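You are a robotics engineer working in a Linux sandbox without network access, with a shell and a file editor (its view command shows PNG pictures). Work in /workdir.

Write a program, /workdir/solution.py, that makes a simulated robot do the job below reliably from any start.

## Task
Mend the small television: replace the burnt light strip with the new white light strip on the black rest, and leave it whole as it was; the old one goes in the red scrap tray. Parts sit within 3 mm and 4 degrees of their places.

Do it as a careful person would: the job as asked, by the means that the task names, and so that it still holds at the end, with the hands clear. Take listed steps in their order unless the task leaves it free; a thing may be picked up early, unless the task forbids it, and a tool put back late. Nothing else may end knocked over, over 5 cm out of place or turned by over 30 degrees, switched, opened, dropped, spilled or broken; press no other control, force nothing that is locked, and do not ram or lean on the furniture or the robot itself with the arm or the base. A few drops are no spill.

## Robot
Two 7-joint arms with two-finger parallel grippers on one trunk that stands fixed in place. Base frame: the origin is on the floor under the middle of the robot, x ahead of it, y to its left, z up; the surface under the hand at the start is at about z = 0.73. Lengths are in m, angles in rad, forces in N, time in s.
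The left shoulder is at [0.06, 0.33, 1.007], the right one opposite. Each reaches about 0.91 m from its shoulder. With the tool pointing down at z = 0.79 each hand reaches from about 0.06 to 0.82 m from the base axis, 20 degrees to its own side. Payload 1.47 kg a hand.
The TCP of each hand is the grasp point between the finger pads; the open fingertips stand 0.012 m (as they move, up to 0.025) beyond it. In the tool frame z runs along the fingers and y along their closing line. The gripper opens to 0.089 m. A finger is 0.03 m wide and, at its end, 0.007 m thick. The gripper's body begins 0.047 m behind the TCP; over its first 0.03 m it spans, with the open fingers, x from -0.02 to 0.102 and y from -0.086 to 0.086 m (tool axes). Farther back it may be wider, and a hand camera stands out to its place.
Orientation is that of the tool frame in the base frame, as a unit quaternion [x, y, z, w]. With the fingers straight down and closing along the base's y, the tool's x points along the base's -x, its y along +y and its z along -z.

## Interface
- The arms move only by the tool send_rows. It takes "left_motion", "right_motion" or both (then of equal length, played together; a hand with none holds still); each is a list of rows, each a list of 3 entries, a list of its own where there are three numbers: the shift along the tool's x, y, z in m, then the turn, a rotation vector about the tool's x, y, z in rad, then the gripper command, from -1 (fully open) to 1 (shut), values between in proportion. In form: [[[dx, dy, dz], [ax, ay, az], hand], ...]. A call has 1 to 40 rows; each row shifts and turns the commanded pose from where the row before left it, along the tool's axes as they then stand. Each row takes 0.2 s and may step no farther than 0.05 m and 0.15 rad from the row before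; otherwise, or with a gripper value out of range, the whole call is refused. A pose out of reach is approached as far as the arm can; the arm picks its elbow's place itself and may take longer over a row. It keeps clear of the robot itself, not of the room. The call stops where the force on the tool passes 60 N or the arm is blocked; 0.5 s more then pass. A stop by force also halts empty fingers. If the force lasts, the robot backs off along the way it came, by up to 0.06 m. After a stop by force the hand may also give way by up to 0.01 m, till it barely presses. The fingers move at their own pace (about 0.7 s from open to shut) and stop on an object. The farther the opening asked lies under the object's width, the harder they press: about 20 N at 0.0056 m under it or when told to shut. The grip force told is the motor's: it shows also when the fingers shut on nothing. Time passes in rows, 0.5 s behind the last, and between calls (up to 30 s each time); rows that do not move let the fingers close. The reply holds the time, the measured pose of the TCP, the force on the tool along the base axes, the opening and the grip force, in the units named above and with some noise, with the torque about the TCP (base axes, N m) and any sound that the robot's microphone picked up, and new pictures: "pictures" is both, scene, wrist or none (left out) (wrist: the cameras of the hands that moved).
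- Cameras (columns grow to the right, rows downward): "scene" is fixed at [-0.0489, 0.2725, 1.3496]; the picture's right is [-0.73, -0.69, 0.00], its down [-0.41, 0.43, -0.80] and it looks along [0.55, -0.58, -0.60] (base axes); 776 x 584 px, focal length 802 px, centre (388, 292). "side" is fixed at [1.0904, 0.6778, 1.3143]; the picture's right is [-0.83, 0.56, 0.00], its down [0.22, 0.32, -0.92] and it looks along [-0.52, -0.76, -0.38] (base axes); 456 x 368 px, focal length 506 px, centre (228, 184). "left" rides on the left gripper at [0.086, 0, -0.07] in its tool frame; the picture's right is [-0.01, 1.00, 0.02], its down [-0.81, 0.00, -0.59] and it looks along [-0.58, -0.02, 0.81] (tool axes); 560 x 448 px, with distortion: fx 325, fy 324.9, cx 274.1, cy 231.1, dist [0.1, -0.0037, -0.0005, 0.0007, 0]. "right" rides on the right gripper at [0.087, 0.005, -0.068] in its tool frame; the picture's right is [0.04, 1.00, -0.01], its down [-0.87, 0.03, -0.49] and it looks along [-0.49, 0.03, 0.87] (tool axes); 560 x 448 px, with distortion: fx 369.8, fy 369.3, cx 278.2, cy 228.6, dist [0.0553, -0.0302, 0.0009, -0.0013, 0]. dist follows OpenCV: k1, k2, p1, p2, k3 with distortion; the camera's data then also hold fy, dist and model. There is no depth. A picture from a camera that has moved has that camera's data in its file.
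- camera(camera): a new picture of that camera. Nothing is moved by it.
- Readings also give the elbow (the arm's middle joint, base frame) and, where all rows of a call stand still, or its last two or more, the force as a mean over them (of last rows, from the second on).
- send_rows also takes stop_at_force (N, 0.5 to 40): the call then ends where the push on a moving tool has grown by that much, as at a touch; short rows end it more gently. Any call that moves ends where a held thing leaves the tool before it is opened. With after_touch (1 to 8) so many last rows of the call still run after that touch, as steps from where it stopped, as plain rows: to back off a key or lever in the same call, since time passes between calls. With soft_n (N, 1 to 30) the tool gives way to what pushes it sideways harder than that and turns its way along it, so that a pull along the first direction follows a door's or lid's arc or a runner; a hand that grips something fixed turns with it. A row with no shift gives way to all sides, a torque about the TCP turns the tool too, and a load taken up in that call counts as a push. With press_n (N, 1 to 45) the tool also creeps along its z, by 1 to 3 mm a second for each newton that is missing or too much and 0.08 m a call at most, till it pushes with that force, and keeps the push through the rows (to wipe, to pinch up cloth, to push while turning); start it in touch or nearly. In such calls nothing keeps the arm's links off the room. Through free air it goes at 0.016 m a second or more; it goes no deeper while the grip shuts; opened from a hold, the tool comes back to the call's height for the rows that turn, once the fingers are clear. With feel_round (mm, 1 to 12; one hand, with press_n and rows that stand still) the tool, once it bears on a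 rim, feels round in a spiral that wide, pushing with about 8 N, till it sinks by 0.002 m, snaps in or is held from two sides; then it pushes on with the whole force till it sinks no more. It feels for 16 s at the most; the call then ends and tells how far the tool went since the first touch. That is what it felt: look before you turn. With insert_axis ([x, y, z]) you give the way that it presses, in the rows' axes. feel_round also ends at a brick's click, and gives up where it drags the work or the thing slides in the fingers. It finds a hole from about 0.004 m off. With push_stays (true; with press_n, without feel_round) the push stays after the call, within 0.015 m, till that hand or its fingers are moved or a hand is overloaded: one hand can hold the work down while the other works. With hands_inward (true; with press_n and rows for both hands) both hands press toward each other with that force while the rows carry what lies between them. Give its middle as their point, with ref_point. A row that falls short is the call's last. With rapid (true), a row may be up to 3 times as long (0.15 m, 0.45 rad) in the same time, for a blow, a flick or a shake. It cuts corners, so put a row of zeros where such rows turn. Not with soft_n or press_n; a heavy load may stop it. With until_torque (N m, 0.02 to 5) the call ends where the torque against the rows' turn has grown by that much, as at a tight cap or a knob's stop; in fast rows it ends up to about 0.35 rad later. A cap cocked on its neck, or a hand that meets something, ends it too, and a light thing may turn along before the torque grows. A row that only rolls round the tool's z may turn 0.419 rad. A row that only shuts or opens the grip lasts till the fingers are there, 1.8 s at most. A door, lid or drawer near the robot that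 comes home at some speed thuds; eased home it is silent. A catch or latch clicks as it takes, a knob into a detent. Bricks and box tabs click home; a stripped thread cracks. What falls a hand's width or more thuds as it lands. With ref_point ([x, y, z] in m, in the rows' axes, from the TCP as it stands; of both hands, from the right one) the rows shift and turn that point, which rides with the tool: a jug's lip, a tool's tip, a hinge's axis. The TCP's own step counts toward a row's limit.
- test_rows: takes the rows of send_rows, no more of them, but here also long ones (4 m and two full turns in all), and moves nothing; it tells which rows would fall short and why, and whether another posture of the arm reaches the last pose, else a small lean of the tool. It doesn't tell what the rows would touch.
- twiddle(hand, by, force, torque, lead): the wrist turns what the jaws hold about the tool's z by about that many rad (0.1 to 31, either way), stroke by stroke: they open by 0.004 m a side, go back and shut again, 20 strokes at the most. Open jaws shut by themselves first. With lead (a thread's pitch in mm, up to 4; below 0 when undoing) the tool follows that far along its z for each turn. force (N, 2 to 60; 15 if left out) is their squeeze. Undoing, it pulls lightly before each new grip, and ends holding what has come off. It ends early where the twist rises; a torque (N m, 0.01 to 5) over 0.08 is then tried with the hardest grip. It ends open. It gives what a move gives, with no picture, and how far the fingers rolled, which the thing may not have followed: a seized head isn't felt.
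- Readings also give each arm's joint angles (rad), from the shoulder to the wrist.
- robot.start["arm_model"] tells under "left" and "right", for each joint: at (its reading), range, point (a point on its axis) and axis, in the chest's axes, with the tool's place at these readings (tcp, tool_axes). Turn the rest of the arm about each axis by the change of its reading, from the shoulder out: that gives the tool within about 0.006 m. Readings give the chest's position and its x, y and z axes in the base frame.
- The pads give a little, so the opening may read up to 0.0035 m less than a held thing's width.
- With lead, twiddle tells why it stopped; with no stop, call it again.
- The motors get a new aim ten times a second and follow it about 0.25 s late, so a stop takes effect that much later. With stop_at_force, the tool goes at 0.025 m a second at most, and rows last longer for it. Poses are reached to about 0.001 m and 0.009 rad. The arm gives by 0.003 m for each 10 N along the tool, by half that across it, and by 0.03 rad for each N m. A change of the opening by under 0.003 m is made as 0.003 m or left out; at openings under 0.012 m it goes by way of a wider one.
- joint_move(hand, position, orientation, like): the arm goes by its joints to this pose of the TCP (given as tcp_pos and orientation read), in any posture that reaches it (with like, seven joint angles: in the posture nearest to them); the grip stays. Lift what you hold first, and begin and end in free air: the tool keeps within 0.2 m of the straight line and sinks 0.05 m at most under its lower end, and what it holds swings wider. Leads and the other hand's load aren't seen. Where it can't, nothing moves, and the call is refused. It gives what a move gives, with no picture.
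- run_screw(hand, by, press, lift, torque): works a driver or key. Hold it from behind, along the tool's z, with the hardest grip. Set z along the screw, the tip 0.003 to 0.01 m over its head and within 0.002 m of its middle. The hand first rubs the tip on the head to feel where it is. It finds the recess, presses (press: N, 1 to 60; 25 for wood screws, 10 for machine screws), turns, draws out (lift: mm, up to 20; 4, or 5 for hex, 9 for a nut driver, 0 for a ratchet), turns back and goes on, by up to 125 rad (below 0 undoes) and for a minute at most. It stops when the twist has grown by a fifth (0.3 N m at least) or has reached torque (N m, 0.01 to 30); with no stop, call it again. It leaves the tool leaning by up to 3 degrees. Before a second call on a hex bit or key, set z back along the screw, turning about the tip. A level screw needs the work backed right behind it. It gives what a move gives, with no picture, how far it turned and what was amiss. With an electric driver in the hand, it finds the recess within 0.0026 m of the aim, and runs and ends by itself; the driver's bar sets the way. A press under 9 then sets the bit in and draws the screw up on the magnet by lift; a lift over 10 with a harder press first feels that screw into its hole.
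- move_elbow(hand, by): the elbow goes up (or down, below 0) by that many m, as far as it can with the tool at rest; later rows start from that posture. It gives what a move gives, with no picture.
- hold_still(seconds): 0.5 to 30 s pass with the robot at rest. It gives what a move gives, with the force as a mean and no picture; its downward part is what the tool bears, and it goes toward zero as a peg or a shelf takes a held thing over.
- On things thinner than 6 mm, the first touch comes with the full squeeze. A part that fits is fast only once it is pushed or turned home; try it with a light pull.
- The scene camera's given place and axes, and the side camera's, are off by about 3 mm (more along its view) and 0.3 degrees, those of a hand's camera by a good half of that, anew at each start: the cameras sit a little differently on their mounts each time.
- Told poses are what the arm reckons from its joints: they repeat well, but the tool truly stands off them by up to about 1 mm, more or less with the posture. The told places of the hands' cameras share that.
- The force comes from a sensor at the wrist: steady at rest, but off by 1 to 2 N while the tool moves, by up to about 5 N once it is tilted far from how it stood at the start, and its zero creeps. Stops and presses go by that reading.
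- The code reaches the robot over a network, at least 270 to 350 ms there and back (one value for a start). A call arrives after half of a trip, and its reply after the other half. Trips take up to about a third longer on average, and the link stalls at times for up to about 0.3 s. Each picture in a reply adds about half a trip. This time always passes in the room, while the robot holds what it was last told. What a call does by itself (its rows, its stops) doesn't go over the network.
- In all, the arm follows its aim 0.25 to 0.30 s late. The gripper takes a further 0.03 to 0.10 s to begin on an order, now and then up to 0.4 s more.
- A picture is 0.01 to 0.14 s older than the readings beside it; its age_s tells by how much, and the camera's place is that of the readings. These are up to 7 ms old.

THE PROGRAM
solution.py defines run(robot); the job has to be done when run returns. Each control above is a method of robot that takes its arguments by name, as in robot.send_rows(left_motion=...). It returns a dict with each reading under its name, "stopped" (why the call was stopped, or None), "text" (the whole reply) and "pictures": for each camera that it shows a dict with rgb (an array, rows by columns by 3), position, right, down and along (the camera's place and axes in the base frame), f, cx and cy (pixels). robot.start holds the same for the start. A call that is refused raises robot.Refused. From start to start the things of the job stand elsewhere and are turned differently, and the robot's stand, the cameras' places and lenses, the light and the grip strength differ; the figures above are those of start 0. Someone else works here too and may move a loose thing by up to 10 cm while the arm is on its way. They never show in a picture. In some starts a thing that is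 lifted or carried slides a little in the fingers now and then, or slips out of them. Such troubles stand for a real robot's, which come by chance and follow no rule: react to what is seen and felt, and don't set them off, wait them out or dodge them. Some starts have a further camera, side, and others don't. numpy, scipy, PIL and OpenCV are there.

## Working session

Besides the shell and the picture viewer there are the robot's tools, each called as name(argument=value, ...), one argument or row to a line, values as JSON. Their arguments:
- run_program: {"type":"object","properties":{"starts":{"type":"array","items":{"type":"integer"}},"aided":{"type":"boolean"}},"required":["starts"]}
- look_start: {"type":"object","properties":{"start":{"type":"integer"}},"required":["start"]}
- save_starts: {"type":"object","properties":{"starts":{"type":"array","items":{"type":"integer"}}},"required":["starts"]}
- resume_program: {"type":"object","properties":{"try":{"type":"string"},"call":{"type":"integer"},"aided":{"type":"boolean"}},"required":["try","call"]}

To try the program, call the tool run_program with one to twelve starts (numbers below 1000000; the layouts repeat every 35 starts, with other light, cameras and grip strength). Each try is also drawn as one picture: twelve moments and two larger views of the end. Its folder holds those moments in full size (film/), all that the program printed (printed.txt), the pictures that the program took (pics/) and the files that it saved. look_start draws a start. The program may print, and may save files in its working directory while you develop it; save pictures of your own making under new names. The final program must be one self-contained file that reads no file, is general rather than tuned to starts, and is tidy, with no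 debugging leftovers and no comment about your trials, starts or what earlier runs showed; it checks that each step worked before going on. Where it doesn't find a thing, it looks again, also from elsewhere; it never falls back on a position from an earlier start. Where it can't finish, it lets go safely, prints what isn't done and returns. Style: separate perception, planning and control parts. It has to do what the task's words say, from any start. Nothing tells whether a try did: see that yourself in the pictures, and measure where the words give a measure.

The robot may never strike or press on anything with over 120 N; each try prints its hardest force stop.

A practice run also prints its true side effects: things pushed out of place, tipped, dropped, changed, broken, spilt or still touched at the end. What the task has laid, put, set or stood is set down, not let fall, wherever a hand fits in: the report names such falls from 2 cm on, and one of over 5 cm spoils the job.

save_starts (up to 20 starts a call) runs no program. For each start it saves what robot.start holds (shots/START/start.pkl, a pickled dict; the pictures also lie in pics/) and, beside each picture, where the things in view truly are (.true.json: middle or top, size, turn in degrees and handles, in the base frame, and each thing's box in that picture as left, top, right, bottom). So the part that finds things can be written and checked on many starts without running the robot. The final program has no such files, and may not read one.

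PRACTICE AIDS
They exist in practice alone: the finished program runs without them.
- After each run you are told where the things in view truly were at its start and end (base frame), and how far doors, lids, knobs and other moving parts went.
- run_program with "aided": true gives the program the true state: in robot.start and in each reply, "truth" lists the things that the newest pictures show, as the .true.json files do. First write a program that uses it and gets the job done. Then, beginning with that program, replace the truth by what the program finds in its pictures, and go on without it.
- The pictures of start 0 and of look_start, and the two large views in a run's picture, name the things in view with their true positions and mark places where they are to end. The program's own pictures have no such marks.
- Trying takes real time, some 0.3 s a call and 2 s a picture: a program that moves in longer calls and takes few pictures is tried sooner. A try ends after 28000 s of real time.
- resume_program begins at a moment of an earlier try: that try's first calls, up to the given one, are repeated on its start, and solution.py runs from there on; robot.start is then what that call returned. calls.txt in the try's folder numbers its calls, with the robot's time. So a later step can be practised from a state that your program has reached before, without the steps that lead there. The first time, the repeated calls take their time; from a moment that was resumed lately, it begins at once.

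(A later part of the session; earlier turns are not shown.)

```bash
cd /workdir && sed -n '510,548p;695,735p;777,850p' runs/053_start732/log.txt | cut -c1-165
```

```text
== step 11 put back the diffuser: call 353 t750 cpu 76
  354 send_ r2 t752 p[0.5517, -0.4864, 0.8817] F[-0.6, 0.2, -0.1] w0.0280 q3=0.03 q7=-1.04 
  355 send_ r2 t753 p[0.5517, -0.4861, 0.8817] F[-0.55, 0.11, 0.04] w0.0307 q3=0.03 q7=-1.04 
  356 joint r t756 p[0.7052, -0.1192, 0.882] F[-0.2, 0.6, -0.2] w0.0307 q3=0.02 q7=-0.43 
  357 send_ r1 t758 p[0.7051, -0.117, 0.8607] F[-0.3, 0.9, 0.0] w0.0307 q3=0.02 q7=-0.43 
  358 send_ r1 t760 p[0.7058, -0.1172, 0.8821] F[-0.1, 0.9, 0.4] w0.0307 q3=0.02 q7=-0.43 
  359 joint r t762 p[0.5821, -0.5015, 0.9367] F[-0.3, 0.4, -0.2] w0.0307 q3=0.01 q7=-0.00 
  360 joint l t765 p[0.5262, -0.2206, 0.9775] F[0.0, 0.1, 0.0] w0.0000 q3=0.07 q7=-1.69 
  361 look left
     saw case [ 0.611  -0.4857  0.7738] [-47.5   0.    0. ] size 0.9925 n189 0.83 moved [ 1.2 -1.2 -0.7] ERR [ 1.  -2.7 -2.1] -0.5
  362 joint l t770 p[0.5826, 0.1585, 0.9366] F[0.1, 0.0, 0.0] w0.0000 q3=-0.01 q7=-1.58 
  363 joint r t773 p[0.7048, -0.1179, 0.882] F[-0.6, 0.5, 0.2] w0.0307 q3=0.01 q7=-0.44 
  364 send_ r1 t775 p[0.7051, -0.1172, 0.8599] F[-0.6, 0.7, 0.1] w0.0307 q3=0.01 q7=-0.44 
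  365 look right
     saw diffuser [ 0.7561 -0.1719  0.7835] [-46.8  -0.6  -0.2] size 0.9925 n136 1.00 moved [ 0.1 -0.1 -0.1] ERR [2.  0.1 0.1] 0.2
  366 send_ r2 t776 p[0.7046, -0.1174, 0.819] F[-0.5, 0.6, 0.3] w0.0307 q3=0.01 q7=-0.44 
  367 send_ r17 t781 p[0.7049, -0.1174, 0.7982] F[-0.4, 0.8, 0.6] w0.0307 q3=0.01 q7=-0.43 ['touch']
  368 send_ r1 t782 p[0.7039, -0.1171, 0.7995] F[-0.2, 0.5, 0.4] w0.0307 q3=0.01 q7=-0.43 
  369 send_ r2 t784 p[0.7041, -0.1172, 0.7995] F[-0.3, 0.64, 0.36] w0.0088 q3=0.01 q7=-0.43 
  370 send_ r18 t789 p[0.5615, -0.4309, 0.8325] F[-0.4, 0.4, -2.1] w0.0092 q3=-0.09 q7=-0.97 
  371 joint l t792 p[0.5259, -0.2198, 0.9776] F[0.0, 0.2, 0.2] w0.0000 q3=0.04 q7=-1.71 
  372 look left
     MISSED diffuser [ 0.6113 -0.4868  0.8157] [-47.4  -0.4   0.1] size 0.9925 n31 1.00 moved [-0.4 -1.  -0. ] ERR [ 0.2 -0.7  3.2] -0.4
     MISSED diffuser [ 0.6159 -0.4913  0.7645] [-48.   -0.3  -0.8] size 0.9925 n55 0.50 moved [-0.1  0.3  0.6] ERR [  4.8  -5.4 -47.9] -1.0
     MISSED diffuser [ 0.6113 -0.4868  0.8157] [-47.4  -0.4   0.1] size 0.9925 n31 1.00 moved [-0.4 -1.  -0. ] ERR [ 0.2 -0.7  3.2] -0.4
     MISSED diffuser [ 0.6159 -0.4913  0.7645] [-48.   -0.3  -0.8] size 0.9925 n55 0.50 moved [-0.1  0.3  0.6] ERR [  4.8  -5.4 -47.9] -1.0
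  373 joint l t798 p[0.5826, 0.1589, 0.9367] F[-0.1, 0.0, 0.0] w0.0000 q3=-0.02 q7=-1.58 
  374 send_ r18 t804 p[0.705, -0.1186, 0.8264] F[-0.2, 0.6, -2.1] w0.0092 q3=0.04 q7=-0.43 
  375 send_ r1 t805 p[0.7045, -0.1171, 0.8257] F[-0.1, 0.2, -1.8] w0.0092 q3=0.04 q7=-0.42 
  376 send_ r22 t810 p[0.7044, -0.1171, 0.7998] F[-0.2, 0.4, -0.7] w0.0088 q3=0.04 q7=-0.42 ['touch']
     short diffuser 0.2
  377 send_ r2 t812 p[0.7035, -0.117, 0.7989] F[-0.26, 0.54, -0.01] w0.0305 q3=0.04 q7=-0.41 
  378 send_ r3 t814 p[0.7036, -0.1168, 0.8589] F[-0.6, 0.5, -0.2] w0.0305 q3=0.04 q7=-0.41 
  379 look right
     saw diffuser [ 0.7559 -0.172   0.7835] [-47.1  -0.5  -0.2] size 0.9925 n134 1.00 moved [ 0.4 -0.1  1. ] ERR [0.9 0.1 0.1] -0.1
TROUBLE put back the diffuser -> the diffuser doesn't show where it should be
Couldn't put back the diffuser: the diffuser doesn't show where it should be.
  380 send_ l9 t818 p[0.3461, 0.239, 1.0766] F[0.0, 0.0, 0.1] w0.0000 q3=-0.01 q7=-1.58 
  381 send_ r1 t820 p[0.7034, -0.1164, 0.882] F[-0.3, 0.4, 0.3] w0.0305 q3=0.04 q7=-0.41 
== step 12 put back the screen: call 485 t1036 cpu 95
  486 joint l t1040 p[0.3134, 0.0474, 0.9163] F[0.2, 0.1, 0.3] w0.0000 q3=0.04 q7=1.57 
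  487 send_ r1 t1041 p[0.5633, -0.4284, 0.8815] F[-0.2, 0.4, -0.1] w0.0305 q3=-0.09 q7=-0.92 
  488 send_ r2 t1042 p[0.5634, -0.4284, 0.8814] F[-0.25, 0.42, 0.01] w0.0355 q3=-0.09 q7=-0.92 
  489 joint r t1044 p[0.697, -0.0968, 0.881] F[-0.2, 0.3, 0.3] w0.0355 q3=0.00 q7=-0.28 
  490 send_ r2 t1046 p[0.697, -0.0967, 0.8435] F[-0.2, 0.3, 0.4] w0.0355 q3=0.01 q7=-0.28 
  491 send_ r2 t1048 p[0.6974, -0.097, 0.8805] F[-0.4, 0.1, -0.1] w0.0355 q3=0.01 q7=-0.29 
  492 joint r t1050 p[0.5814, -0.5018, 0.9369] F[-0.5, -0.1, 0.7] w0.0355 q3=-0.01 q7=-0.01 
  493 joint l t1055 p[0.5287, -0.2218, 0.9902] F[0.1, 0.2, 0.0] w0.0000 q3=0.04 q7=-1.66 
  494 look left
     saw diffuser [ 0.6118 -0.4868  0.7865] [-48.1   0.2   0. ] size 0.9925 n290 1.00 moved [-0.2 -0.6  1.4] ERR [-0.2 -0.8 -0.9] -0.1
  495 joint l t1059 p[0.314, 0.0484, 0.9164] F[0.1, 0.1, 0.2] w0.0000 q3=-0.02 q7=-1.57 
  496 joint r t1060 p[0.6965, -0.0963, 0.8803] F[-0.5, 0.3, 0.0] w0.0355 q3=0.00 q7=-0.28 
  497 send_ r2 t1062 p[0.6975, -0.097, 0.8437] F[-0.3, 0.3, 0.5] w0.0355 q3=0.01 q7=-0.28 
  498 look right
     saw screen [ 0.743  -0.1567  0.7668] [-53.3  -0.6  -0.1] size 0.9925 n141 1.00 moved [ 0.7  1.4 -0.1] ERR [1.8 0.4 0.4] -0.3
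  499 send_ r2 t1064 p[0.698, -0.0956, 0.803] F[-0.3, 0.3, 0.5] w0.0355 q3=0.01 q7=-0.29 
  500 send_ r16 t1068 p[0.6977, -0.0954, 0.7826] F[0.0, 0.4, 0.6] w0.0355 q3=0.01 q7=-0.29 ['touch']
  501 send_ r1 t1069 p[0.6978, -0.0955, 0.7837] F[-0.2, 0.3, 0.0] w0.0355 q3=0.01 q7=-0.29 
  502 send_ r2 t1071 p[0.6979, -0.0955, 0.7838] F[-0.27, 0.4, 0.09] w0.0135 q3=0.01 q7=-0.29 
  503 send_ r20 t1076 p[0.5616, -0.4304, 0.8586] F[-0.4, 0.5, -1.4] w0.0135 q3=-0.09 q7=-0.95 
  504 joint l t1079 p[0.5284, -0.2214, 0.9899] F[0.3, 0.2, 0.1] w0.0000 q3=0.05 q7=-1.64 
  505 look left
     MISSED screen [ 0.6108 -0.4882  0.8417] [-48.1   0.4   0.1] size 0.9925 n39 1.00 moved [-1.4 -1.2  0.6] ERR [-0.1 -0.3  1.3] -0.1
     MISSED screen [ 0.6122 -0.4866  0.7835] [-48.2   1.8  -0.1] size 0.9925 n59 0.58 moved [-0.3  0.4  1.6] ERR [  1.5   1.1 -56.9] -0.2
     MISSED screen [ 0.6108 -0.4882  0.8417] [-48.1   0.4   0.1] size 0.9925 n39 1.00 moved [-1.4 -1.2  0.6] ERR [-0.1 -0.3  1.3] -0.1
     MISSED screen [ 0.6122 -0.4866  0.7835] [-48.2   1.8  -0.1] size 0.9925 n59 0.58 moved [-0.3  0.4  1.6] ERR [  1.5   1.1 -56.9] -0.2
  506 joint l t1084 p[0.314, 0.0477, 0.9168] F[0.0, 0.2, 0.3] w0.0000 q3=-0.00 q7=-1.57 
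  507 send_ r19 t1089 p[0.6977, -0.0948, 0.8218] F[-0.2, 0.1, -0.8] w0.0135 q3=0.04 q7=-0.28 
  508 send_ r1 t1090 p[0.6973, -0.0952, 0.8221] F[-0.3, 0.7, -1.1] w0.0135 q3=0.04 q7=-0.28 
  509 send_ r30 t1096 p[0.6976, -0.0952, 0.7838] F[-0.9, 0.1, 0.5] w0.0135 q3=0.04 q7=-0.28 ['touch']
     short screen -0.1
  510 send_ r2 t1098 p[0.6968, -0.0949, 0.7837] F[-0.2, 0.24, 0.14] w0.0360 q3=0.04 q7=-0.28 
  511 send_ r3 t1100 p[0.6971, -0.095, 0.8442] F[-0.2, 0.1, 0.1] w0.0360 q3=0.05 q7=-0.28 
  512 look right
     saw screen [ 0.7443 -0.1564  0.767 ] [-53.2  -0.8  -0.1] size 0.9925 n132 1.00 moved [1.3 0.3 1.4] ERR [2.2 0.8 0.6] -0.2
TROUBLE put back the screen -> the screen doesn't show where it should be
Couldn't put back the screen: the screen doesn't show where it should be.
  513 joint l t1102 p[0.3451, 0.2377, 1.0773] F[0.1, 0.4, 0.3] w0.0000 q3=-0.01 q7=-1.57 
  514 send_ r2 t1104 p[0.697, -0.0947, 0.8806] F[0.1, 0.5, 0.4] w0.0360 q3=0.05 q7=-0.28 
  515 joint r t1106 p[0.3593, -0.3465, 1.0769] F[-0.3, 0.3, 0.2] w0.0360 q3=-0.00 q7=0.00 
== step 12 put back the screen: call 544 t1174 cpu 101
  545 joint r t1178 p[0.7019, -0.0945, 0.881] F[0.3, 0.5, 0.3] w0.0360 q3=0.00 q7=-0.30 
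  546 send_ r2 t1179 p[0.7016, -0.0952, 0.8451] F[-0.1, 0.4, 0.9] w0.0360 q3=0.00 q7=-0.30 
  547 send_ r2 t1181 p[0.7018, -0.0955, 0.882] F[-0.1, 0.7, 0.4] w0.0360 q3=0.01 q7=-0.29 
  548 joint r t1183 p[0.5821, -0.5021, 0.9365] F[-0.2, 0.2, 0.8] w0.0360 q3=-0.01 q7=-0.01 
  549 joint l t1186 p[0.6341, -0.2527, 1.0569] F[0.5, -0.2, 0.5] w0.0000 q3=0.02 q7=-1.29 
  550 look left
     saw diffuser [ 0.6121 -0.4871  0.7858] [-48.1   0.4   0.1] size 0.9925 n129 1.00 moved [ 0.  -0.5 -0.6] ERR [ 0.1 -1.1 -1.6] -0.1
  551 joint l t1189 p[0.5166, 0.1828, 1.0973] F[0.1, -0.1, 0.3] w0.0000 q3=-0.04 q7=-1.58 
  552 joint r t1191 p[0.7009, -0.0944, 0.8804] F[0.0, -0.3, 0.4] w0.0360 q3=0.00 q7=-0.29 
  553 send_ r2 t1192 p[0.7015, -0.0947, 0.8463] F[0.0, 0.1, 1.0] w0.0360 q3=0.01 q7=-0.30 
  554 look right
     saw screen [ 0.7469 -0.1549  0.767 ] [-53.4  -0.9  -0.2] size 0.9925 n136 1.00 moved [-0.   0.5 -0. ] ERR [1.7 1.3 0.6] -0.4
  555 send_ r2 t1194 p[0.702, -0.0948, 0.8039] F[0.1, 0.3, 0.8] w0.0360 q3=0.01 q7=-0.30 
  556 send_ r17 t1198 p[0.7017, -0.0939, 0.7828] F[-0.1, 0.2, 0.7] w0.0360 q3=0.01 q7=-0.29 ['touch']
  557 send_ r1 t1200 p[0.7016, -0.094, 0.7836] F[-0.3, 0.4, 0.4] w0.0360 q3=0.01 q7=-0.29 
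  558 send_ r2 t1201 p[0.7017, -0.094, 0.7835] F[-0.29, 0.42, 0.46] w0.0135 q3=0.01 q7=-0.29 
  559 send_ r20 t1206 p[0.5597, -0.4294, 0.8575] F[-0.6, 0.2, -1.0] w0.0135 q3=-0.09 q7=-0.95 
  560 joint l t1209 p[0.6339, -0.2533, 1.0564] F[0.5, 0.2, -0.1] w0.0000 q3=0.01 q7=-1.29 
  561 look left
     saw screen [ 0.6082 -0.4872  0.841 ] [-48.2   0.5   0.2] size 0.9925 n70 1.00 moved [-3.2 -0.6  0.7] ERR [-0.6  0.7  1.6] -0.2
  562 send_ r3 t1211 p[0.5628, -0.4311, 0.8379] F[0.1, 0.1, -0.8] w0.0135 q3=-0.09 q7=-0.96 
  563 look left
     saw screen [ 0.611  -0.4881  0.8217] [-48.2  -0.1   0.4] size 0.9925 n42 1.00 moved [-0.5 -0.7  0.4] ERR [-1.   1.   2.3] -0.2
  564 send_ r1 t1212 p[0.5641, -0.4301, 0.8349] F[-0.4, 0.0, -0.8] w0.0135 q3=-0.09 q7=-0.96 
  565 look left
     saw screen [ 0.612  -0.4871  0.8186] [-48.1  -0.1   0.1] size 0.9925 n40 1.00 moved [-0.2 -0.  -0.1] ERR [-1.   0.9  2.2] -0.1
  566 send_ r1 t1214 p[0.5638, -0.4299, 0.8335] F[-0.3, 0.0, -0.3] w0.0135 q3=-0.09 q7=-0.96 
  567 send_ r18 t1216 p[0.5638, -0.4299, 0.8322] F[-0.6, 0.2, -1.0] w0.0135 q3=-0.09 q7=-0.96 ['touch']
     short screen 19.2
  568 send_ r2 t1217 p[0.5641, -0.4302, 0.8377] F[-0.2, 0.2, -1.2] w0.0135 q3=-0.09 q7=-0.96 
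  569 send_ r1 t1218 p[0.5651, -0.4315, 0.8377] F[-0.3, 0.5, -1.1] w0.0135 q3=-0.09 q7=-0.96 
  570 look left
     saw screen [ 0.6119 -0.4866  0.8198] [-47.9  -0.7   0.3] size 0.9925 n40 1.00 moved [-1.2  1.9 -1.7] ERR [-2.1  2.5  3.4] 0.1
  571 send_ r1 t1220 p[0.5673, -0.4324, 0.8357] F[0.3, 1.0, -1.2] w0.0135 q3=-0.09 q7=-0.94 
  572 look left
     MISSED screen [ 0.6141 -0.4883  0.8187] [-48.   -0.1   0.2] size 0.9925 n39 1.00 moved [ 0.4 -0.   0.2] ERR [-1.9  2.8  3.3] -0.0
     saw screen [ 0.6089 -0.4778  0.8368] [-48.2  -1.6  -0.1] size 0.9925 n50 0.97 moved [-2.5  5.1  9.2] ERR [-7.4 13.5 21.4] -0.2
  573 send_ r5 t1223 p[0.5765, -0.4423, 0.8303] F[-5.5, 4.6, 23.4] w0.0147 q3=-0.10 q7=-0.95 
  574 joint l t1226 p[0.5167, 0.1802, 1.0965] F[0.2, 0.2, 0.1] w0.0000 q3=-0.01 q7=-1.57 
  575 send_ r19 t1231 p[0.7186, -0.1129, 0.8296] F[-2.6, -0.1, 3.4] w0.0147 q3=-0.00 q7=-0.28 ['stops so far: 1', 'stopped in row 19 (right hand): the arm was blocke
TROUBLE put back the screen -> the screen was stopped on its way
Couldn't put back the screen: the screen was stopped on its way.
  576 send_ r40 t1233 p[0.7188, -0.1132, 0.8297] F[-0.4, 0.2, 1.5] w0.0147 q3=-0.00 q7=-0.28 ['stops so far: 1', 'touch']
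     short screen 65.1
  577 send_ r2 t1234 p[0.7188, -0.1132, 0.8296] F[-0.27, 0.05, 0.81] w0.0360 q3=-0.00 q7=-0.28 ['stops so far: 1']
  578 send_ r3 t1236 p[0.719, -0.1129, 0.8899] F[-0.1, 0.2, 0.3] w0.0360 q3=0.00 q7=-0.28 ['stops so far: 1']
  579 send_ l6 t1238 p[0.3461, 0.2363, 1.0767] F[0.1, 0.1, 0.1] w0.0000 q3=-0.01 q7=-1.57 ['stops so far: 1']
  580 joint r t1242 p[0.3596, -0.346, 1.0769] F[0.1, 0.2, 0.2] w0.0360 q3=-0.00 q7=-0.00 ['stops so far: 1']
== step 12 put back the screen: call 580 t1242 cpu 103
  581 joint r t1246 p[0.7099, -0.101, 0.9101] F[0.1, 0.3, 0.5] w0.0360 q3=0.05 q7=-0.27 ['stops so far: 1']
  582 joint r t1249 p[0.6086, -0.3605, 0.937] F[-0.3, 0.1, 0.5] w0.0360 q3=0.01 q7=-0.01 ['stops so far: 1']
  583 joint l t1255 p[0.5836, -0.1409, 1.1193] F[0.3, 0.0, 0.3] w0.0000 q3=-0.01 q7=2.16 ['stops so far: 1']
  584 look left
     MISSED diffuser [ 0.6092 -0.4892  0.7877] [-47.6   1.2   0.6] size 0.9925 n15 0.08 moved [-2.9 -2.2  1.9] ERR [-140.6 -328.3    0.3] 6.4
     MISSED diffuser [ 0.6343 -0.466   0.8131] [-28.7  -3.9  -2.8] size 0.9925 n46 0.20 moved [ 0.5 -9.3 -5.6] ERR [-116.4 -305.1   25.7] 25.3
  585 joint r t1259 p[0.4626, -0.4782, 1.0941] F[0.1, 0.1, 0.0] w0.0360 q3=-0.02 q7=-0.72 ['stops so far: 1']
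  586 look right
     MISSED diffuser [ 0.7303 -0.482   0.7613] [-111.8   -3.7  -10.6] size 0.9925 n106 0.41 moved [ 0.5  0.5 -1.2] ERR [ -20.9 -319.9  -26. ] -57.8
  587 joint r t1267 p[0.311, -0.5002, 1.0763] F[0.1, 0.3, 0.4] w0.0360 q3=0.01 q7=2.19 ['stops so far: 1']
  588 look right
     MISSED diffuser [ 0.7459 -0.4746  0.8074] [-24.8  -1.7   0.3] size 0.9925 n139 0.38 moved [-35.2  11.2  21.6] ERR [  -4.3 -313.4   20. ] 29.2
  589 joint r t1272 p[0.6042, -0.454, 1.0119] F[-0.2, 0.2, 0.2] w0.0360 q3=0.00 q7=0.50 ['stops so far: 1']
  590 look right
     MISSED diffuser [ 0.421  -0.498   0.7699] [-120.9    1.8    2.6] size 0.9925 n98 0.33 moved [ 5.9 -3.   7.7] ERR [-328.8 -337.5  -17.5] -66.9
  591 joint r t1276 p[0.3807, -0.5864, 1.0378] F[-0.5, 0.1, 0.2] w0.0360 q3=-0.04 q7=0.12 ['stops so far: 1']
  592 look right
     MISSED diffuser [ 0.2795 -0.584   0.7577] [-31.8   3.3  -2. ] size 0.9925 n113 0.49 moved [-0.3  0.2 -0.4] 
  593 joint l t1283 p[0.7188, 0.0116, 0.9886] F[0.5, -0.2, 0.0] w0.0000 q3=0.07 q7=-1.74 ['stops so far: 1']
  594 look left
     MISSED diffuser [ 0.7703 -0.1936  0.7689] [-54.5  -4.9  -0.1] size 0.9925 n147 0.50 moved [ 15.7   0.3 -16.9] ERR [ 19.9 -32.1 -18.5] -0.5
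  595 joint r t1288 p[0.3817, -0.5749, 0.9895] F[-0.8, 0.3, 0.3] w0.0360 q3=0.01 q7=1.24 ['stops so far: 1']
  596 look right
     MISSED diffuser [ 0.4635 -0.6721  0.8105] [-33.1   0.1  -0.5] size 0.9925 n95 0.42 moved [ 0.2  0.1 -0.1] ERR [-286.5 -511.2   23.1] 20.9
```

View /workdir/runs/053_start732/film.png

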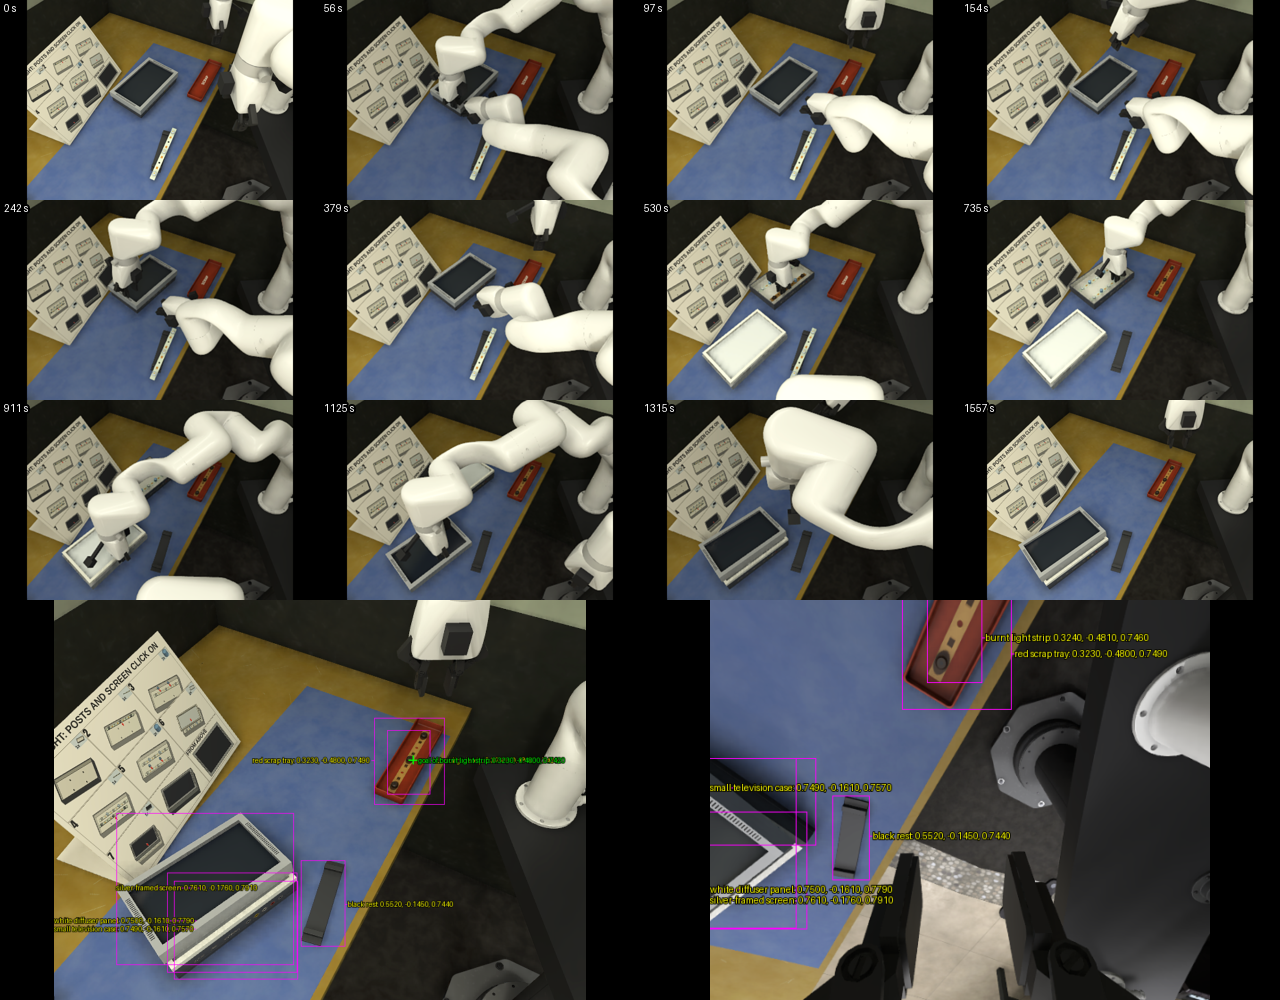

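```bash
cd /workdir && wc -l src/*.py && cat src/60_skills.py
```

```text
   149 src/10_geometry.py
   235 src/20_view.py
   246 src/30_parts.py
   253 src/35_finding.py
   495 src/40_planning.py
   121 src/50_control.py
   447 src/60_skills.py
   258 src/70_job.py
  2204 total

# =============================================================================
# Skills: each joins perception, planning and control, and raises Trouble if it didn't work
# =============================================================================

TWISTS = (0.12, -0.12) * 4 + (0,)    # they break a post's friction on its pin
FEELING_OFFSETS = 0.002 * np.array([(0, 0), (1, 0), (-1, 0), (0, 1), (0, -1), (1, 1), (-1, -1), (1, -1), (-1, 1), (0, 0)])


@dataclass
class Hold:
    hand: str
    part: Part
    grip: np.ndarray    # the tool's pose in the part's frame


def required(result, complaint):
    if result is None:
        raise Trouble(complaint)
    return result


def lies_at(part, place):
    distance, angle = difference(part.pose, place)
    return distance < 0.005 and angle < 0.03


class Worker:
    def __init__(self, robot):
        self.hands = Hands(robot)
        self.planner = Planner(robot.start, self.hands)
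        self.bench = self.hold = None

    def use(self, bench, views):
        self.bench = bench
        bench.map_mat(views)
        self.planner.use(bench)

    def idle_hands(self):
        return [hand for hand in HANDS if not (self.hold and self.hold.hand == hand)]

    # --- Going places ---

    def go(self, hand, *poses, step=0.035):
        if self.hands.move(hand, *poses, step=step):
            raise Trouble(f"the {hand} hand was stopped on its way")

    def travel(self, hand, target, opening=None, has_priority=True):
        """Bring an empty hand to a pose, over the parts and past the other arm."""
        opening = self.hands.asked_openings[hand] if opening is None else opening
        route = self.planner.route(hand, target, opening, self.planner.body(OTHER[hand]))
        if route is None and has_priority and not self.hold:
            wished = required(self.planner.route(hand, target, opening), f"the {hand} hand has no way to its place")
            self.draw_back(OTHER[hand], wished.swept)
            route = self.planner.route(hand, target, opening, self.planner.body(OTHER[hand]))
        required(route, f"the {hand} hand has no free way")
        if difference(self.hands.aims[hand], route.leave)[0] > 0.005 and self.hands.move(hand, route.leave):
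            self.hands.move(hand, shift(0.06) @ route.leave)    # away from the robot's own body
            raise Trouble(f"the {hand} hand couldn't rise straight up")
        self.hands.set_opening(hand, opening)
        if any(self.hands.swing(hand, *station) for station in route.stations):
            raise Trouble(f"the {hand} hand was stopped on its way")
        if max(difference(self.hands.aims[hand], target)) > 0.004:
            self.go(hand, target)

    def draw_back(self, hand, room):
        """Have an idle hand leave a room as best it can; whether it is clear of it."""
        if gap_between(room, self.planner.body(hand)) < ARM_GAP:
            pose = self.planner.waiting_pose(hand, room)
            if pose is not None:
                self.travel(hand, pose, has_priority=False)
        return gap_between(room, self.planner.body(hand)) >= ARM_GAP

    def make_way(self, hand, swept):
        """Have an idle hand leave the room that the other arm is about to sweep."""
        if not self.draw_back(hand, swept):
            raise Trouble(f"the {hand} hand can't make way")

    # --- Looking ---

    def look(self, camera):
        view = self.hands.look(camera)
        for hand in HANDS:
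            if hand != camera:
                view.hide_balls(self.planner.body(hand))
        return view

    def choose_view(self, points, hands=None, keep_out=NOTHING, unlike=()):
        """An idle hand, and a pose from which it can see these points."""
        if self.hold:
            keep_out = np.vstack([self.planner.body(self.hold.hand), keep_out])
        choice = self.planner.viewpoint(hands or self.idle_hands(), points, keep_out, unlike)
        return required(choice, "no camera can get a view")

    def look_from(self, hand, tool):
        self.travel(hand, tool)
        return self.look(hand)

    def view_of(self, points, **wishes):
        return self.look_from(*self.choose_view(points, **wishes))

    def freedom(self, part):
        if isinstance(part, (Post, Tray)):
            return LEVEL_AT_HEIGHT + ANY_SIZE * isinstance(part, Tray)
        return LEVEL if part in self.bench.in_set and not isinstance(part, Panel) else ANY_POSE

    def track(self, part, view, partly=False, radius=0.03, leniency=0.05):
        """Update a part's pose if the view shows it at or near the place where it is thought to be."""
        sighting = best_sighting(part, [view], [part.pose], self.freedom(part), 0.006, leniency, partly)
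        pose = sighting.pose if sighting else self.scan(part, [view], part.pose, radius)
        if pose is not None:
            self.bench.note(part, pose)
        return pose is not None

    def scan(self, part, views, near, radius, leniency=0.0):
        """Search pictures for a part within a radius; its pose, or None."""
        sighting = hunt(part, views, self.bench.guesses(part, views, near, radius), self.freedom(part), leniency)
        return sighting and facing(sighting.pose, near)

    def locate(self, part):
        """Find a part anew: round its last place from two sides, then all over the mat."""
        if isinstance(part, Post):
            return self.locate_post(part)
        last = self.bench.on_table(part, self.bench.case.pose) if part.pose is None else part.pose
        round_set = [self.bench.on_table(part, self.bench.case.pose @ shift(x, y))
                     for x, y in ((-0.17, 0), (-0.15, -0.25), (-0.15, 0.25), (0.03, -0.28), (0.03, 0.3))]
        eyes = []
        for place in [last, last] + round_set:
            with contextlib.suppress(Trouble):
                view = self.view_of(part.corners(place, margin=0.07), unlike=eyes[-1:])
                near = pose_of(last[:3, :3], (*place[:2, 3], last[2, 3]))
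                pose = self.scan(part, [view], near, 0.2 if eyes else 0.12, leniency=0.2)
                eyes.append(view.eye)
                if pose is not None:
                    pose = self.scan(part, [self.view_of(part.corners(pose, margin=0.02))], pose, 0.08)
                if pose is not None:
                    return self.bench.note(part, pose)
        raise Trouble(f"the {part.name} is nowhere to be seen")

    def locate_post(self, post):
        """Find a stray post in the case, and see from two sides how it lies."""
        def middle_in(view):
            guesses = self.bench.guesses(post, [view], post.pose, np.inf)
            nearest = min(guesses, key=lambda guess: difference(guess, post.pose)[0], default=None)
            if nearest is None:
                self.planner.vain_eyes.append(view.eye)
            return apply(required(nearest, "the post is nowhere to be seen"), post.middle)

        self.bench.take_from_set(post)
        post.pose = level(middle_in(self.inspect(self.bench.case)) - post.middle, yaw_of(post.pose))
        hand, tool = self.choose_view(post.corners(margin=0.03))
        first = self.look_from(hand, tool)
        views = first, self.view_of(post.corners(margin=0.03), hands=[hand], unlike=[first.eye])
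        post.pose = measure_post(post, views, [middle_in(view) for view in views])

    def inspect(self, part):
        """Have an idle hand see exactly where a part is; returns the view."""
        view = self.view_of(part.corners(margin=0.015))
        if not self.track(part, view):
            self.locate(part)
            view = self.view_of(part.corners(margin=0.015))
        return view

    # --- Taking parts ---

    def hover(self, part, choose, opening):
        """Bring a hand to just above a part and take a last look. `choose` gives the hand, its pose on the part
        and whatever else; it is asked again whenever the part turns out to lie elsewhere."""
        for leniency in (0.05, 0.1, 0.2, 0.3):
            choice = required(choose(), f"no hand can get at the {part.name}")
            (hand, grip), planned = choice[:2], part.pose
            self.make_way(OTHER[hand], self.planner.bodies_at(hand, [planned @ grip, raised(planned @ grip, HOVER)], opening))
            self.travel(hand, raised(planned @ grip, HOVER), opening)
            self.hands.tare(hand)
            view, case = self.look(hand), self.bench.case
            if not isinstance(part, Panel) and case.covers(planned[:3, 3]) and not self.track(case, view):
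                self.locate(case)
            elif not self.track(part, view, partly=True, leniency=leniency):
                self.locate(part)
            elif np.all(difference(planned, part.pose) < np.array([0.01, 0.1])):
                self.make_way(OTHER[hand], self.planner.bodies_at(hand, [part.pose @ grip], opening))
                return choice
        raise Trouble(f"the {part.name} doesn't show where it was seen before")

    def pick(self, part, choose):
        choice = self.hover(part, choose, open_width(part))
        self.grasp(part, *choice[:2])
        return choice

    def grasp(self, part, hand, grip):
        """Feel the way down to a grip from above it, and shut the fingers."""
        target = part.pose @ grip
        is_panel = isinstance(part, Panel)    # its low frame needs the fingers right on its sheet
        deeper = 0.006 if is_panel else 0.001 * len(self.planner.tried_grips) * isinstance(part, Strip)
        self.planner.tried_grips.append(target)
        self.go(hand, raised(target, 0.018))
        if self.hands.touch(hand, raised(target, -deeper), force=2.5) or self.hands.load(hand) < -1.5:
            if self.hands.tool(hand)[2, 3] > target[2, 3] + 0.004:
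                raise Trouble(f"something keeps the fingers from the {part.name}")
            self.go(hand, raised(target, self.hands.tool(hand)[2, 3] - target[2, 3] + 0.0015))
        self.hands.set_opening(hand, 0.0)
        self.hold = Hold(hand, part, grip)
        if not is_panel:
            self.hold.grip = inverse(part.pose) @ raised(target, self.hands.tool(hand)[2, 3] - target[2, 3])
        self.hands.heard()
        self.check_hold()

    def is_holding(self):
        return -0.004 < self.hands.opening(self.hold.hand) - self.hold.part.grip_width < 0.005

    def check_hold(self):
        """Bring the held part's pose up to date; if it isn't held, see where it lies."""
        hand, part, grip = vars(self.hold).values()
        pose = self.hands.aims[hand] @ inverse(grip)
        if not self.is_holding():
            part.pose = self.bench.fallen(part, pose)
            self.release()
            self.locate(part)
            raise Trouble(f"the {part.name} isn't between the fingers")
        part.pose = pose

    def twist_off(self):
        """Draw the held post gently off its pin with quick twists to and fro. It is free once it has risen
        and pulls no more; else it is eased back and False is returned."""
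        hand, post, grip = vars(self.hold).values()
        seated, start = post.pose, self.hands.aims[hand]
        for height in np.minimum(np.arange(0.005, 0.02, 0.001), 0.011):
            self.hands.strain({hand: [raised(seated, height) @ turn(Z, angle) @ grip for angle in TWISTS]})
            if self.hands.tool(hand)[2, 3] > start[2, 3] + 0.0045 and self.hands.load(hand) < 1.2:
                self.check_hold()
                self.bench.take_from_set(post)
                return True
        self.hands.strain({hand: [start]}, rows=6)
        return False

    def lift_off(self):
        """Raise the held screen off the case, its far side a little ahead and giving way to any sideways push first,
        so that it doesn't wedge. If it pulls with much more than its weight, it is eased back and False is returned."""
        hand, screen, grip = vars(self.hold).values()
        start = self.hands.aims[hand]
        held_side = np.sign(grip[0, 3]) * screen.pose[:3, 0]
        aim = turn_about(screen.pose[:3, 3] + screen.half[0] * held_side, np.cross(Z, held_side), 0.035) @ start
        for stage in range(30):
            sideways = self.hands.force(hand)[:2]
            aim = shift(*0.0005 * sideways, 0.003 if np.linalg.norm(sideways) < 0.9 else 0.0008) @ aim
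            self.hands.strain({hand: [aim]})
            if not self.is_holding() or aim[2, 3] > start[2, 3] + 0.029:
                break
            if stage >= 3 and self.hands.load(hand) > 5.5:
                self.hands.strain({hand: [start]}, rows=6)
                return False
        self.check_hold()
        return True

    def pry(self, prop, outward):
        """Draw the held corner of the screen up against the other hand's prop; whether the catch let go."""
        hand, screen, _ = vars(self.hold).values()
        helper, start = OTHER[hand], self.hands.aims[hand]
        waiting, near = (screen.pose @ pose for pose in approach_to(prop, outward))
        outward, corner = screen.pose[:3, :3] @ outward, screen.pose[:3, :2] @ np.sign(prop[:2, 3])
        self.travel(helper, waiting, 0.0)
        try:
            self.go(helper, near, step=0.02)
            self.hands.touch(helper, shift(*-0.014 * outward) @ near, force=2.5, step=0.001)
            propped, up, down = self.hands.aims[helper], 0.006, 0.0
            for stage in range(20):
                squeeze = (0.0015 + 0.001 * stage) * outward
                peeled = turn(np.cross(corner, Z), 0.025 + 0.0015 * stage) @ start
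                self.hands.strain({hand: [pose_of(peeled[:3, :3], start[:3, 3] + squeeze + up * Z)],
                                   helper: [shift(*-squeeze - down * Z) @ propped]}, rows=2 if stage else 4)
                rise, slid = self.hands.tool(hand)[2, 3] - start[2, 3], propped[2, 3] - self.hands.tool(helper)[2, 3]
                if "pop" in self.hands.heard():
                    return True
                if stage > 2 and rise > 0.004 and self.hands.load(hand) < 3.5:    # it was loose already
                    return self.hands.opening(hand) > screen.grip_width / 2
                # The corner is kept a little off the table, and the prop at the verge of sliding.
                up += 0.001 + 0.7 * (0.0045 - rise)
                down += 0.0008 + 0.5 * (0.0004 * stage - slid)
            return False
        finally:
            risen = raised(start, max(0.002, self.hands.tool(hand)[2, 3] - start[2, 3]))
            self.hands.strain({hand: [risen], helper: [near]}, rows=5)
            self.hands.move(helper, waiting, step=0.02)

    # --- Moving and placing parts ---

    def move_held(self, *poses, step=0.025):
        """Move the held part through these poses."""
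        hand, part, grip = vars(self.hold).values()
        self.make_way(OTHER[hand], self.planner.carry_room(hand, part, grip, list(poses)))
        self.bench.take_from_set(part)
        stopped = self.hands.move(hand, *(pose @ grip for pose in poses), step=step)
        self.check_hold()
        if stopped:
            raise Trouble(f"the {part.name} was stopped on its way")

    def carry(self, goal):
        """Bring the held part to just above a place."""
        part = self.hold.part
        self.move_held(raised(part.pose, 0.004), raised(part.pose, 0.01), *self.planner.carry_path(part, goal))

    def see(self, part, view, close_up=False):
        """Take a part's pose from a view; with a strip also that of the case, of which a close-up may show too little."""
        if isinstance(part, Strip) and not self.track(self.bench.case, view, partly=True) and not close_up:
            raise Trouble("the case isn't where it was")
        if not self.track(part, view) and not self.track(part, view, leniency=0.05 + 0.02 * len(self.planner.vain_eyes)):
            self.planner.vain_eyes.append(view.eye)
            raise Trouble(f"the {part.name} doesn't show where it should be")

    def see_held(self, view, close_up=False):
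        """Take from a view how the part sits in the fingers."""
        hand, part, _ = vars(self.hold).values()
        self.see(part, view, close_up)
        self.hold.grip = inverse(part.pose) @ self.hands.tool(hand)

    def lower(self, goal):
        """Lower the held part until it bears, and tell how far above the goal that is."""
        hand, part, grip = vars(self.hold).values()
        self.hands.touch(hand, raised(goal @ grip, -0.006))
        self.check_hold()
        return part.pose[2, 3] - goal[2, 3]

    def set_down(self, place):
        """Lay the held part down in a place and see that it lies there; returns the hand, which is then above it."""
        hand, part, _ = vars(self.hold).values()
        if not part.covers(place[:3, 3]) or tilt_of(part.pose) > 0.03:
            self.carry(place)
        self.move_held(raised(place, max(0.012, part.pose[2, 3] - place[2, 3])), step=0.012)
        if self.lower(place) > 0.008:
            raise Trouble(f"something lies where the {part.name} is to go")
        part.pose = place
        self.release()
        if not self.track(part, self.look(hand), partly=True):
            self.inspect(part)
        if difference(part.pose, place)[0] > 0.02:
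            raise Trouble(f"the {part.name} doesn't lie where it was put")
        return hand

    def stand_up(self, post, place):
        """Stand a toppled post in a place."""
        hand, grip, goal = required(self.planner.righting(post, place), "no hand can stand the post up again")
        self.make_way(OTHER[hand], self.planner.carry_room(hand, post, grip, [post.pose]))
        self.travel(hand, raised(post.pose @ grip, HOVER), open_width(post))
        self.hands.tare(hand)
        self.grasp(post, hand, grip)
        self.move_held(raised(post.pose, 0.025), raised(goal, 0.025), raised(goal, 0.008))
        self.lower(goal)
        self.release()
        self.locate(post)
        if tilt_of(post.pose) > 0.1:
            raise Trouble("the post doesn't stand")

    def feel_in(self, seat, entry, slack, camera=None):
        """Lower the held part into a seat, given in the case's frame; whether it went in. It enters at the height `entry`,
        and is in once it bears lower than `slack`. A camera lines it up first; if it lands on top, it is tried a little aside."""
        case, part, misjudged = self.bench.case, self.hold.part, 0.0
        for offset in FEELING_OFFSETS:
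            aim = seat @ shift(*offset)
            for gap in (0.007, 0.004) if camera else ():
                self.move_held(raised(case.pose @ aim, entry + gap), step=0.008)
                self.see_held(self.look(camera), close_up=True)
            self.move_held(raised(case.pose @ aim, entry + 0.003), step=0.005)
            short = self.lower(case.pose @ aim)
            if short < slack + misjudged:
                return True
            misjudged = np.clip(short - entry + 0.0002, misjudged, 0.001)    # landing on top tells the true height
            self.move_held(raised(part.pose, max(entry - short, 0) + 0.004), step=0.004)
        return False

    def insert(self, seat, entry, slack, camera):
        if not self.feel_in(seat, entry, slack, camera):
            raise Trouble(f"the {self.hold.part.name} doesn't go into its seat")

    def leave_in_seat(self, seat, camera):
        """Let go of an inserted part, and see that it lies in its seat."""
        case, part = self.bench.case, self.hold.part
        self.release()
        self.see(part, self.look(camera))
        if not lies_at(part, case.pose @ seat):
            raise Trouble(f"the {part.name} doesn't lie in its seat")
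        self.bench.put_in_set(part, seat)

    @contextlib.contextmanager
    def or_put_back(self):
        """If what is done with the held part fails, it goes back to where it lay."""
        origin = self.hold.part.pose
        try:
            yield
        except Trouble:
            if self.hold and (not isinstance(self.hold.part, Post) or self.twist_off()):
                self.set_down(origin)
            raise

    def press(self, hand, most_force, stroke):
        """Press down harder and harder, and ease off again; whether a catch was heard to take.
        `stroke` turns each deeper pose into the poses to go through."""
        start, clicked = self.hands.aims[hand], "snap" in self.hands.heard()
        for _ in range(30):
            if clicked or -self.hands.load(hand) > most_force or self.hands.tool(hand)[2, 3] < start[2, 3] - 0.01:
                break
            self.hands.strain({hand: stroke(raised(self.hands.aims[hand], -0.002))})
            clicked = "snap" in self.hands.heard()
        self.hands.strain({hand: [raised(start, self.hands.tool(hand)[2, 3] - start[2, 3])]}, rows=3)
        return clicked

    def twist_on(self):
        """Work the held post onto its pin, giving way sideways, till it clicks."""
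        hand, post, _ = vars(self.hold).values()

        def stroke(deeper):
            eased = shift(*0.0003 * self.hands.force(hand)[:2]) @ deeper
            return [turn_about(post.pose[:3, 3], Z, angle) @ eased for angle in TWISTS]
        clicked = self.press(hand, 30.0, stroke)
        self.check_hold()
        if not clicked:
            raise Trouble("the post doesn't click")

    def push_home(self, part, spot):
        """Press on a spot of a part with shut fingertips; whether it clicked."""
        hand, pose = self.hover(part, lambda: self.planner.fingertip_on(part, spot), 0.0)
        target = part.pose @ pose
        self.go(hand, raised(target, 0.014))
        self.hands.touch(hand, raised(target, -0.008))
        clicked = self.press(hand, 55.0, lambda deeper: [deeper])
        self.hands.move(hand, raised(target, HOVER))
        return clicked

    def release(self):
        hand, part, _ = vars(self.hold).values()
        self.hold = None
        self.hands.set_opening(hand, open_width(part))
        self.go(hand, raised(self.hands.aims[hand], 0.02), raised(self.hands.aims[hand], HOVER))

    def let_go(self):
        """Set down whatever is held, right where it is."""
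        if self.hold:
            with contextlib.suppress(Trouble):
                part = self.hold.part
                self.lower(raised(part.pose, self.bench.table - part.corners()[:, 2].min()))
                self.release()

    def stand_back(self):
        """Let go, and take both hands well away from the parts and from each other."""
        self.let_go()
        for hand in self.idle_hands() if self.bench else ():
            with contextlib.suppress(Trouble):
                self.travel(hand, self.planner.resting_pose(hand))
```

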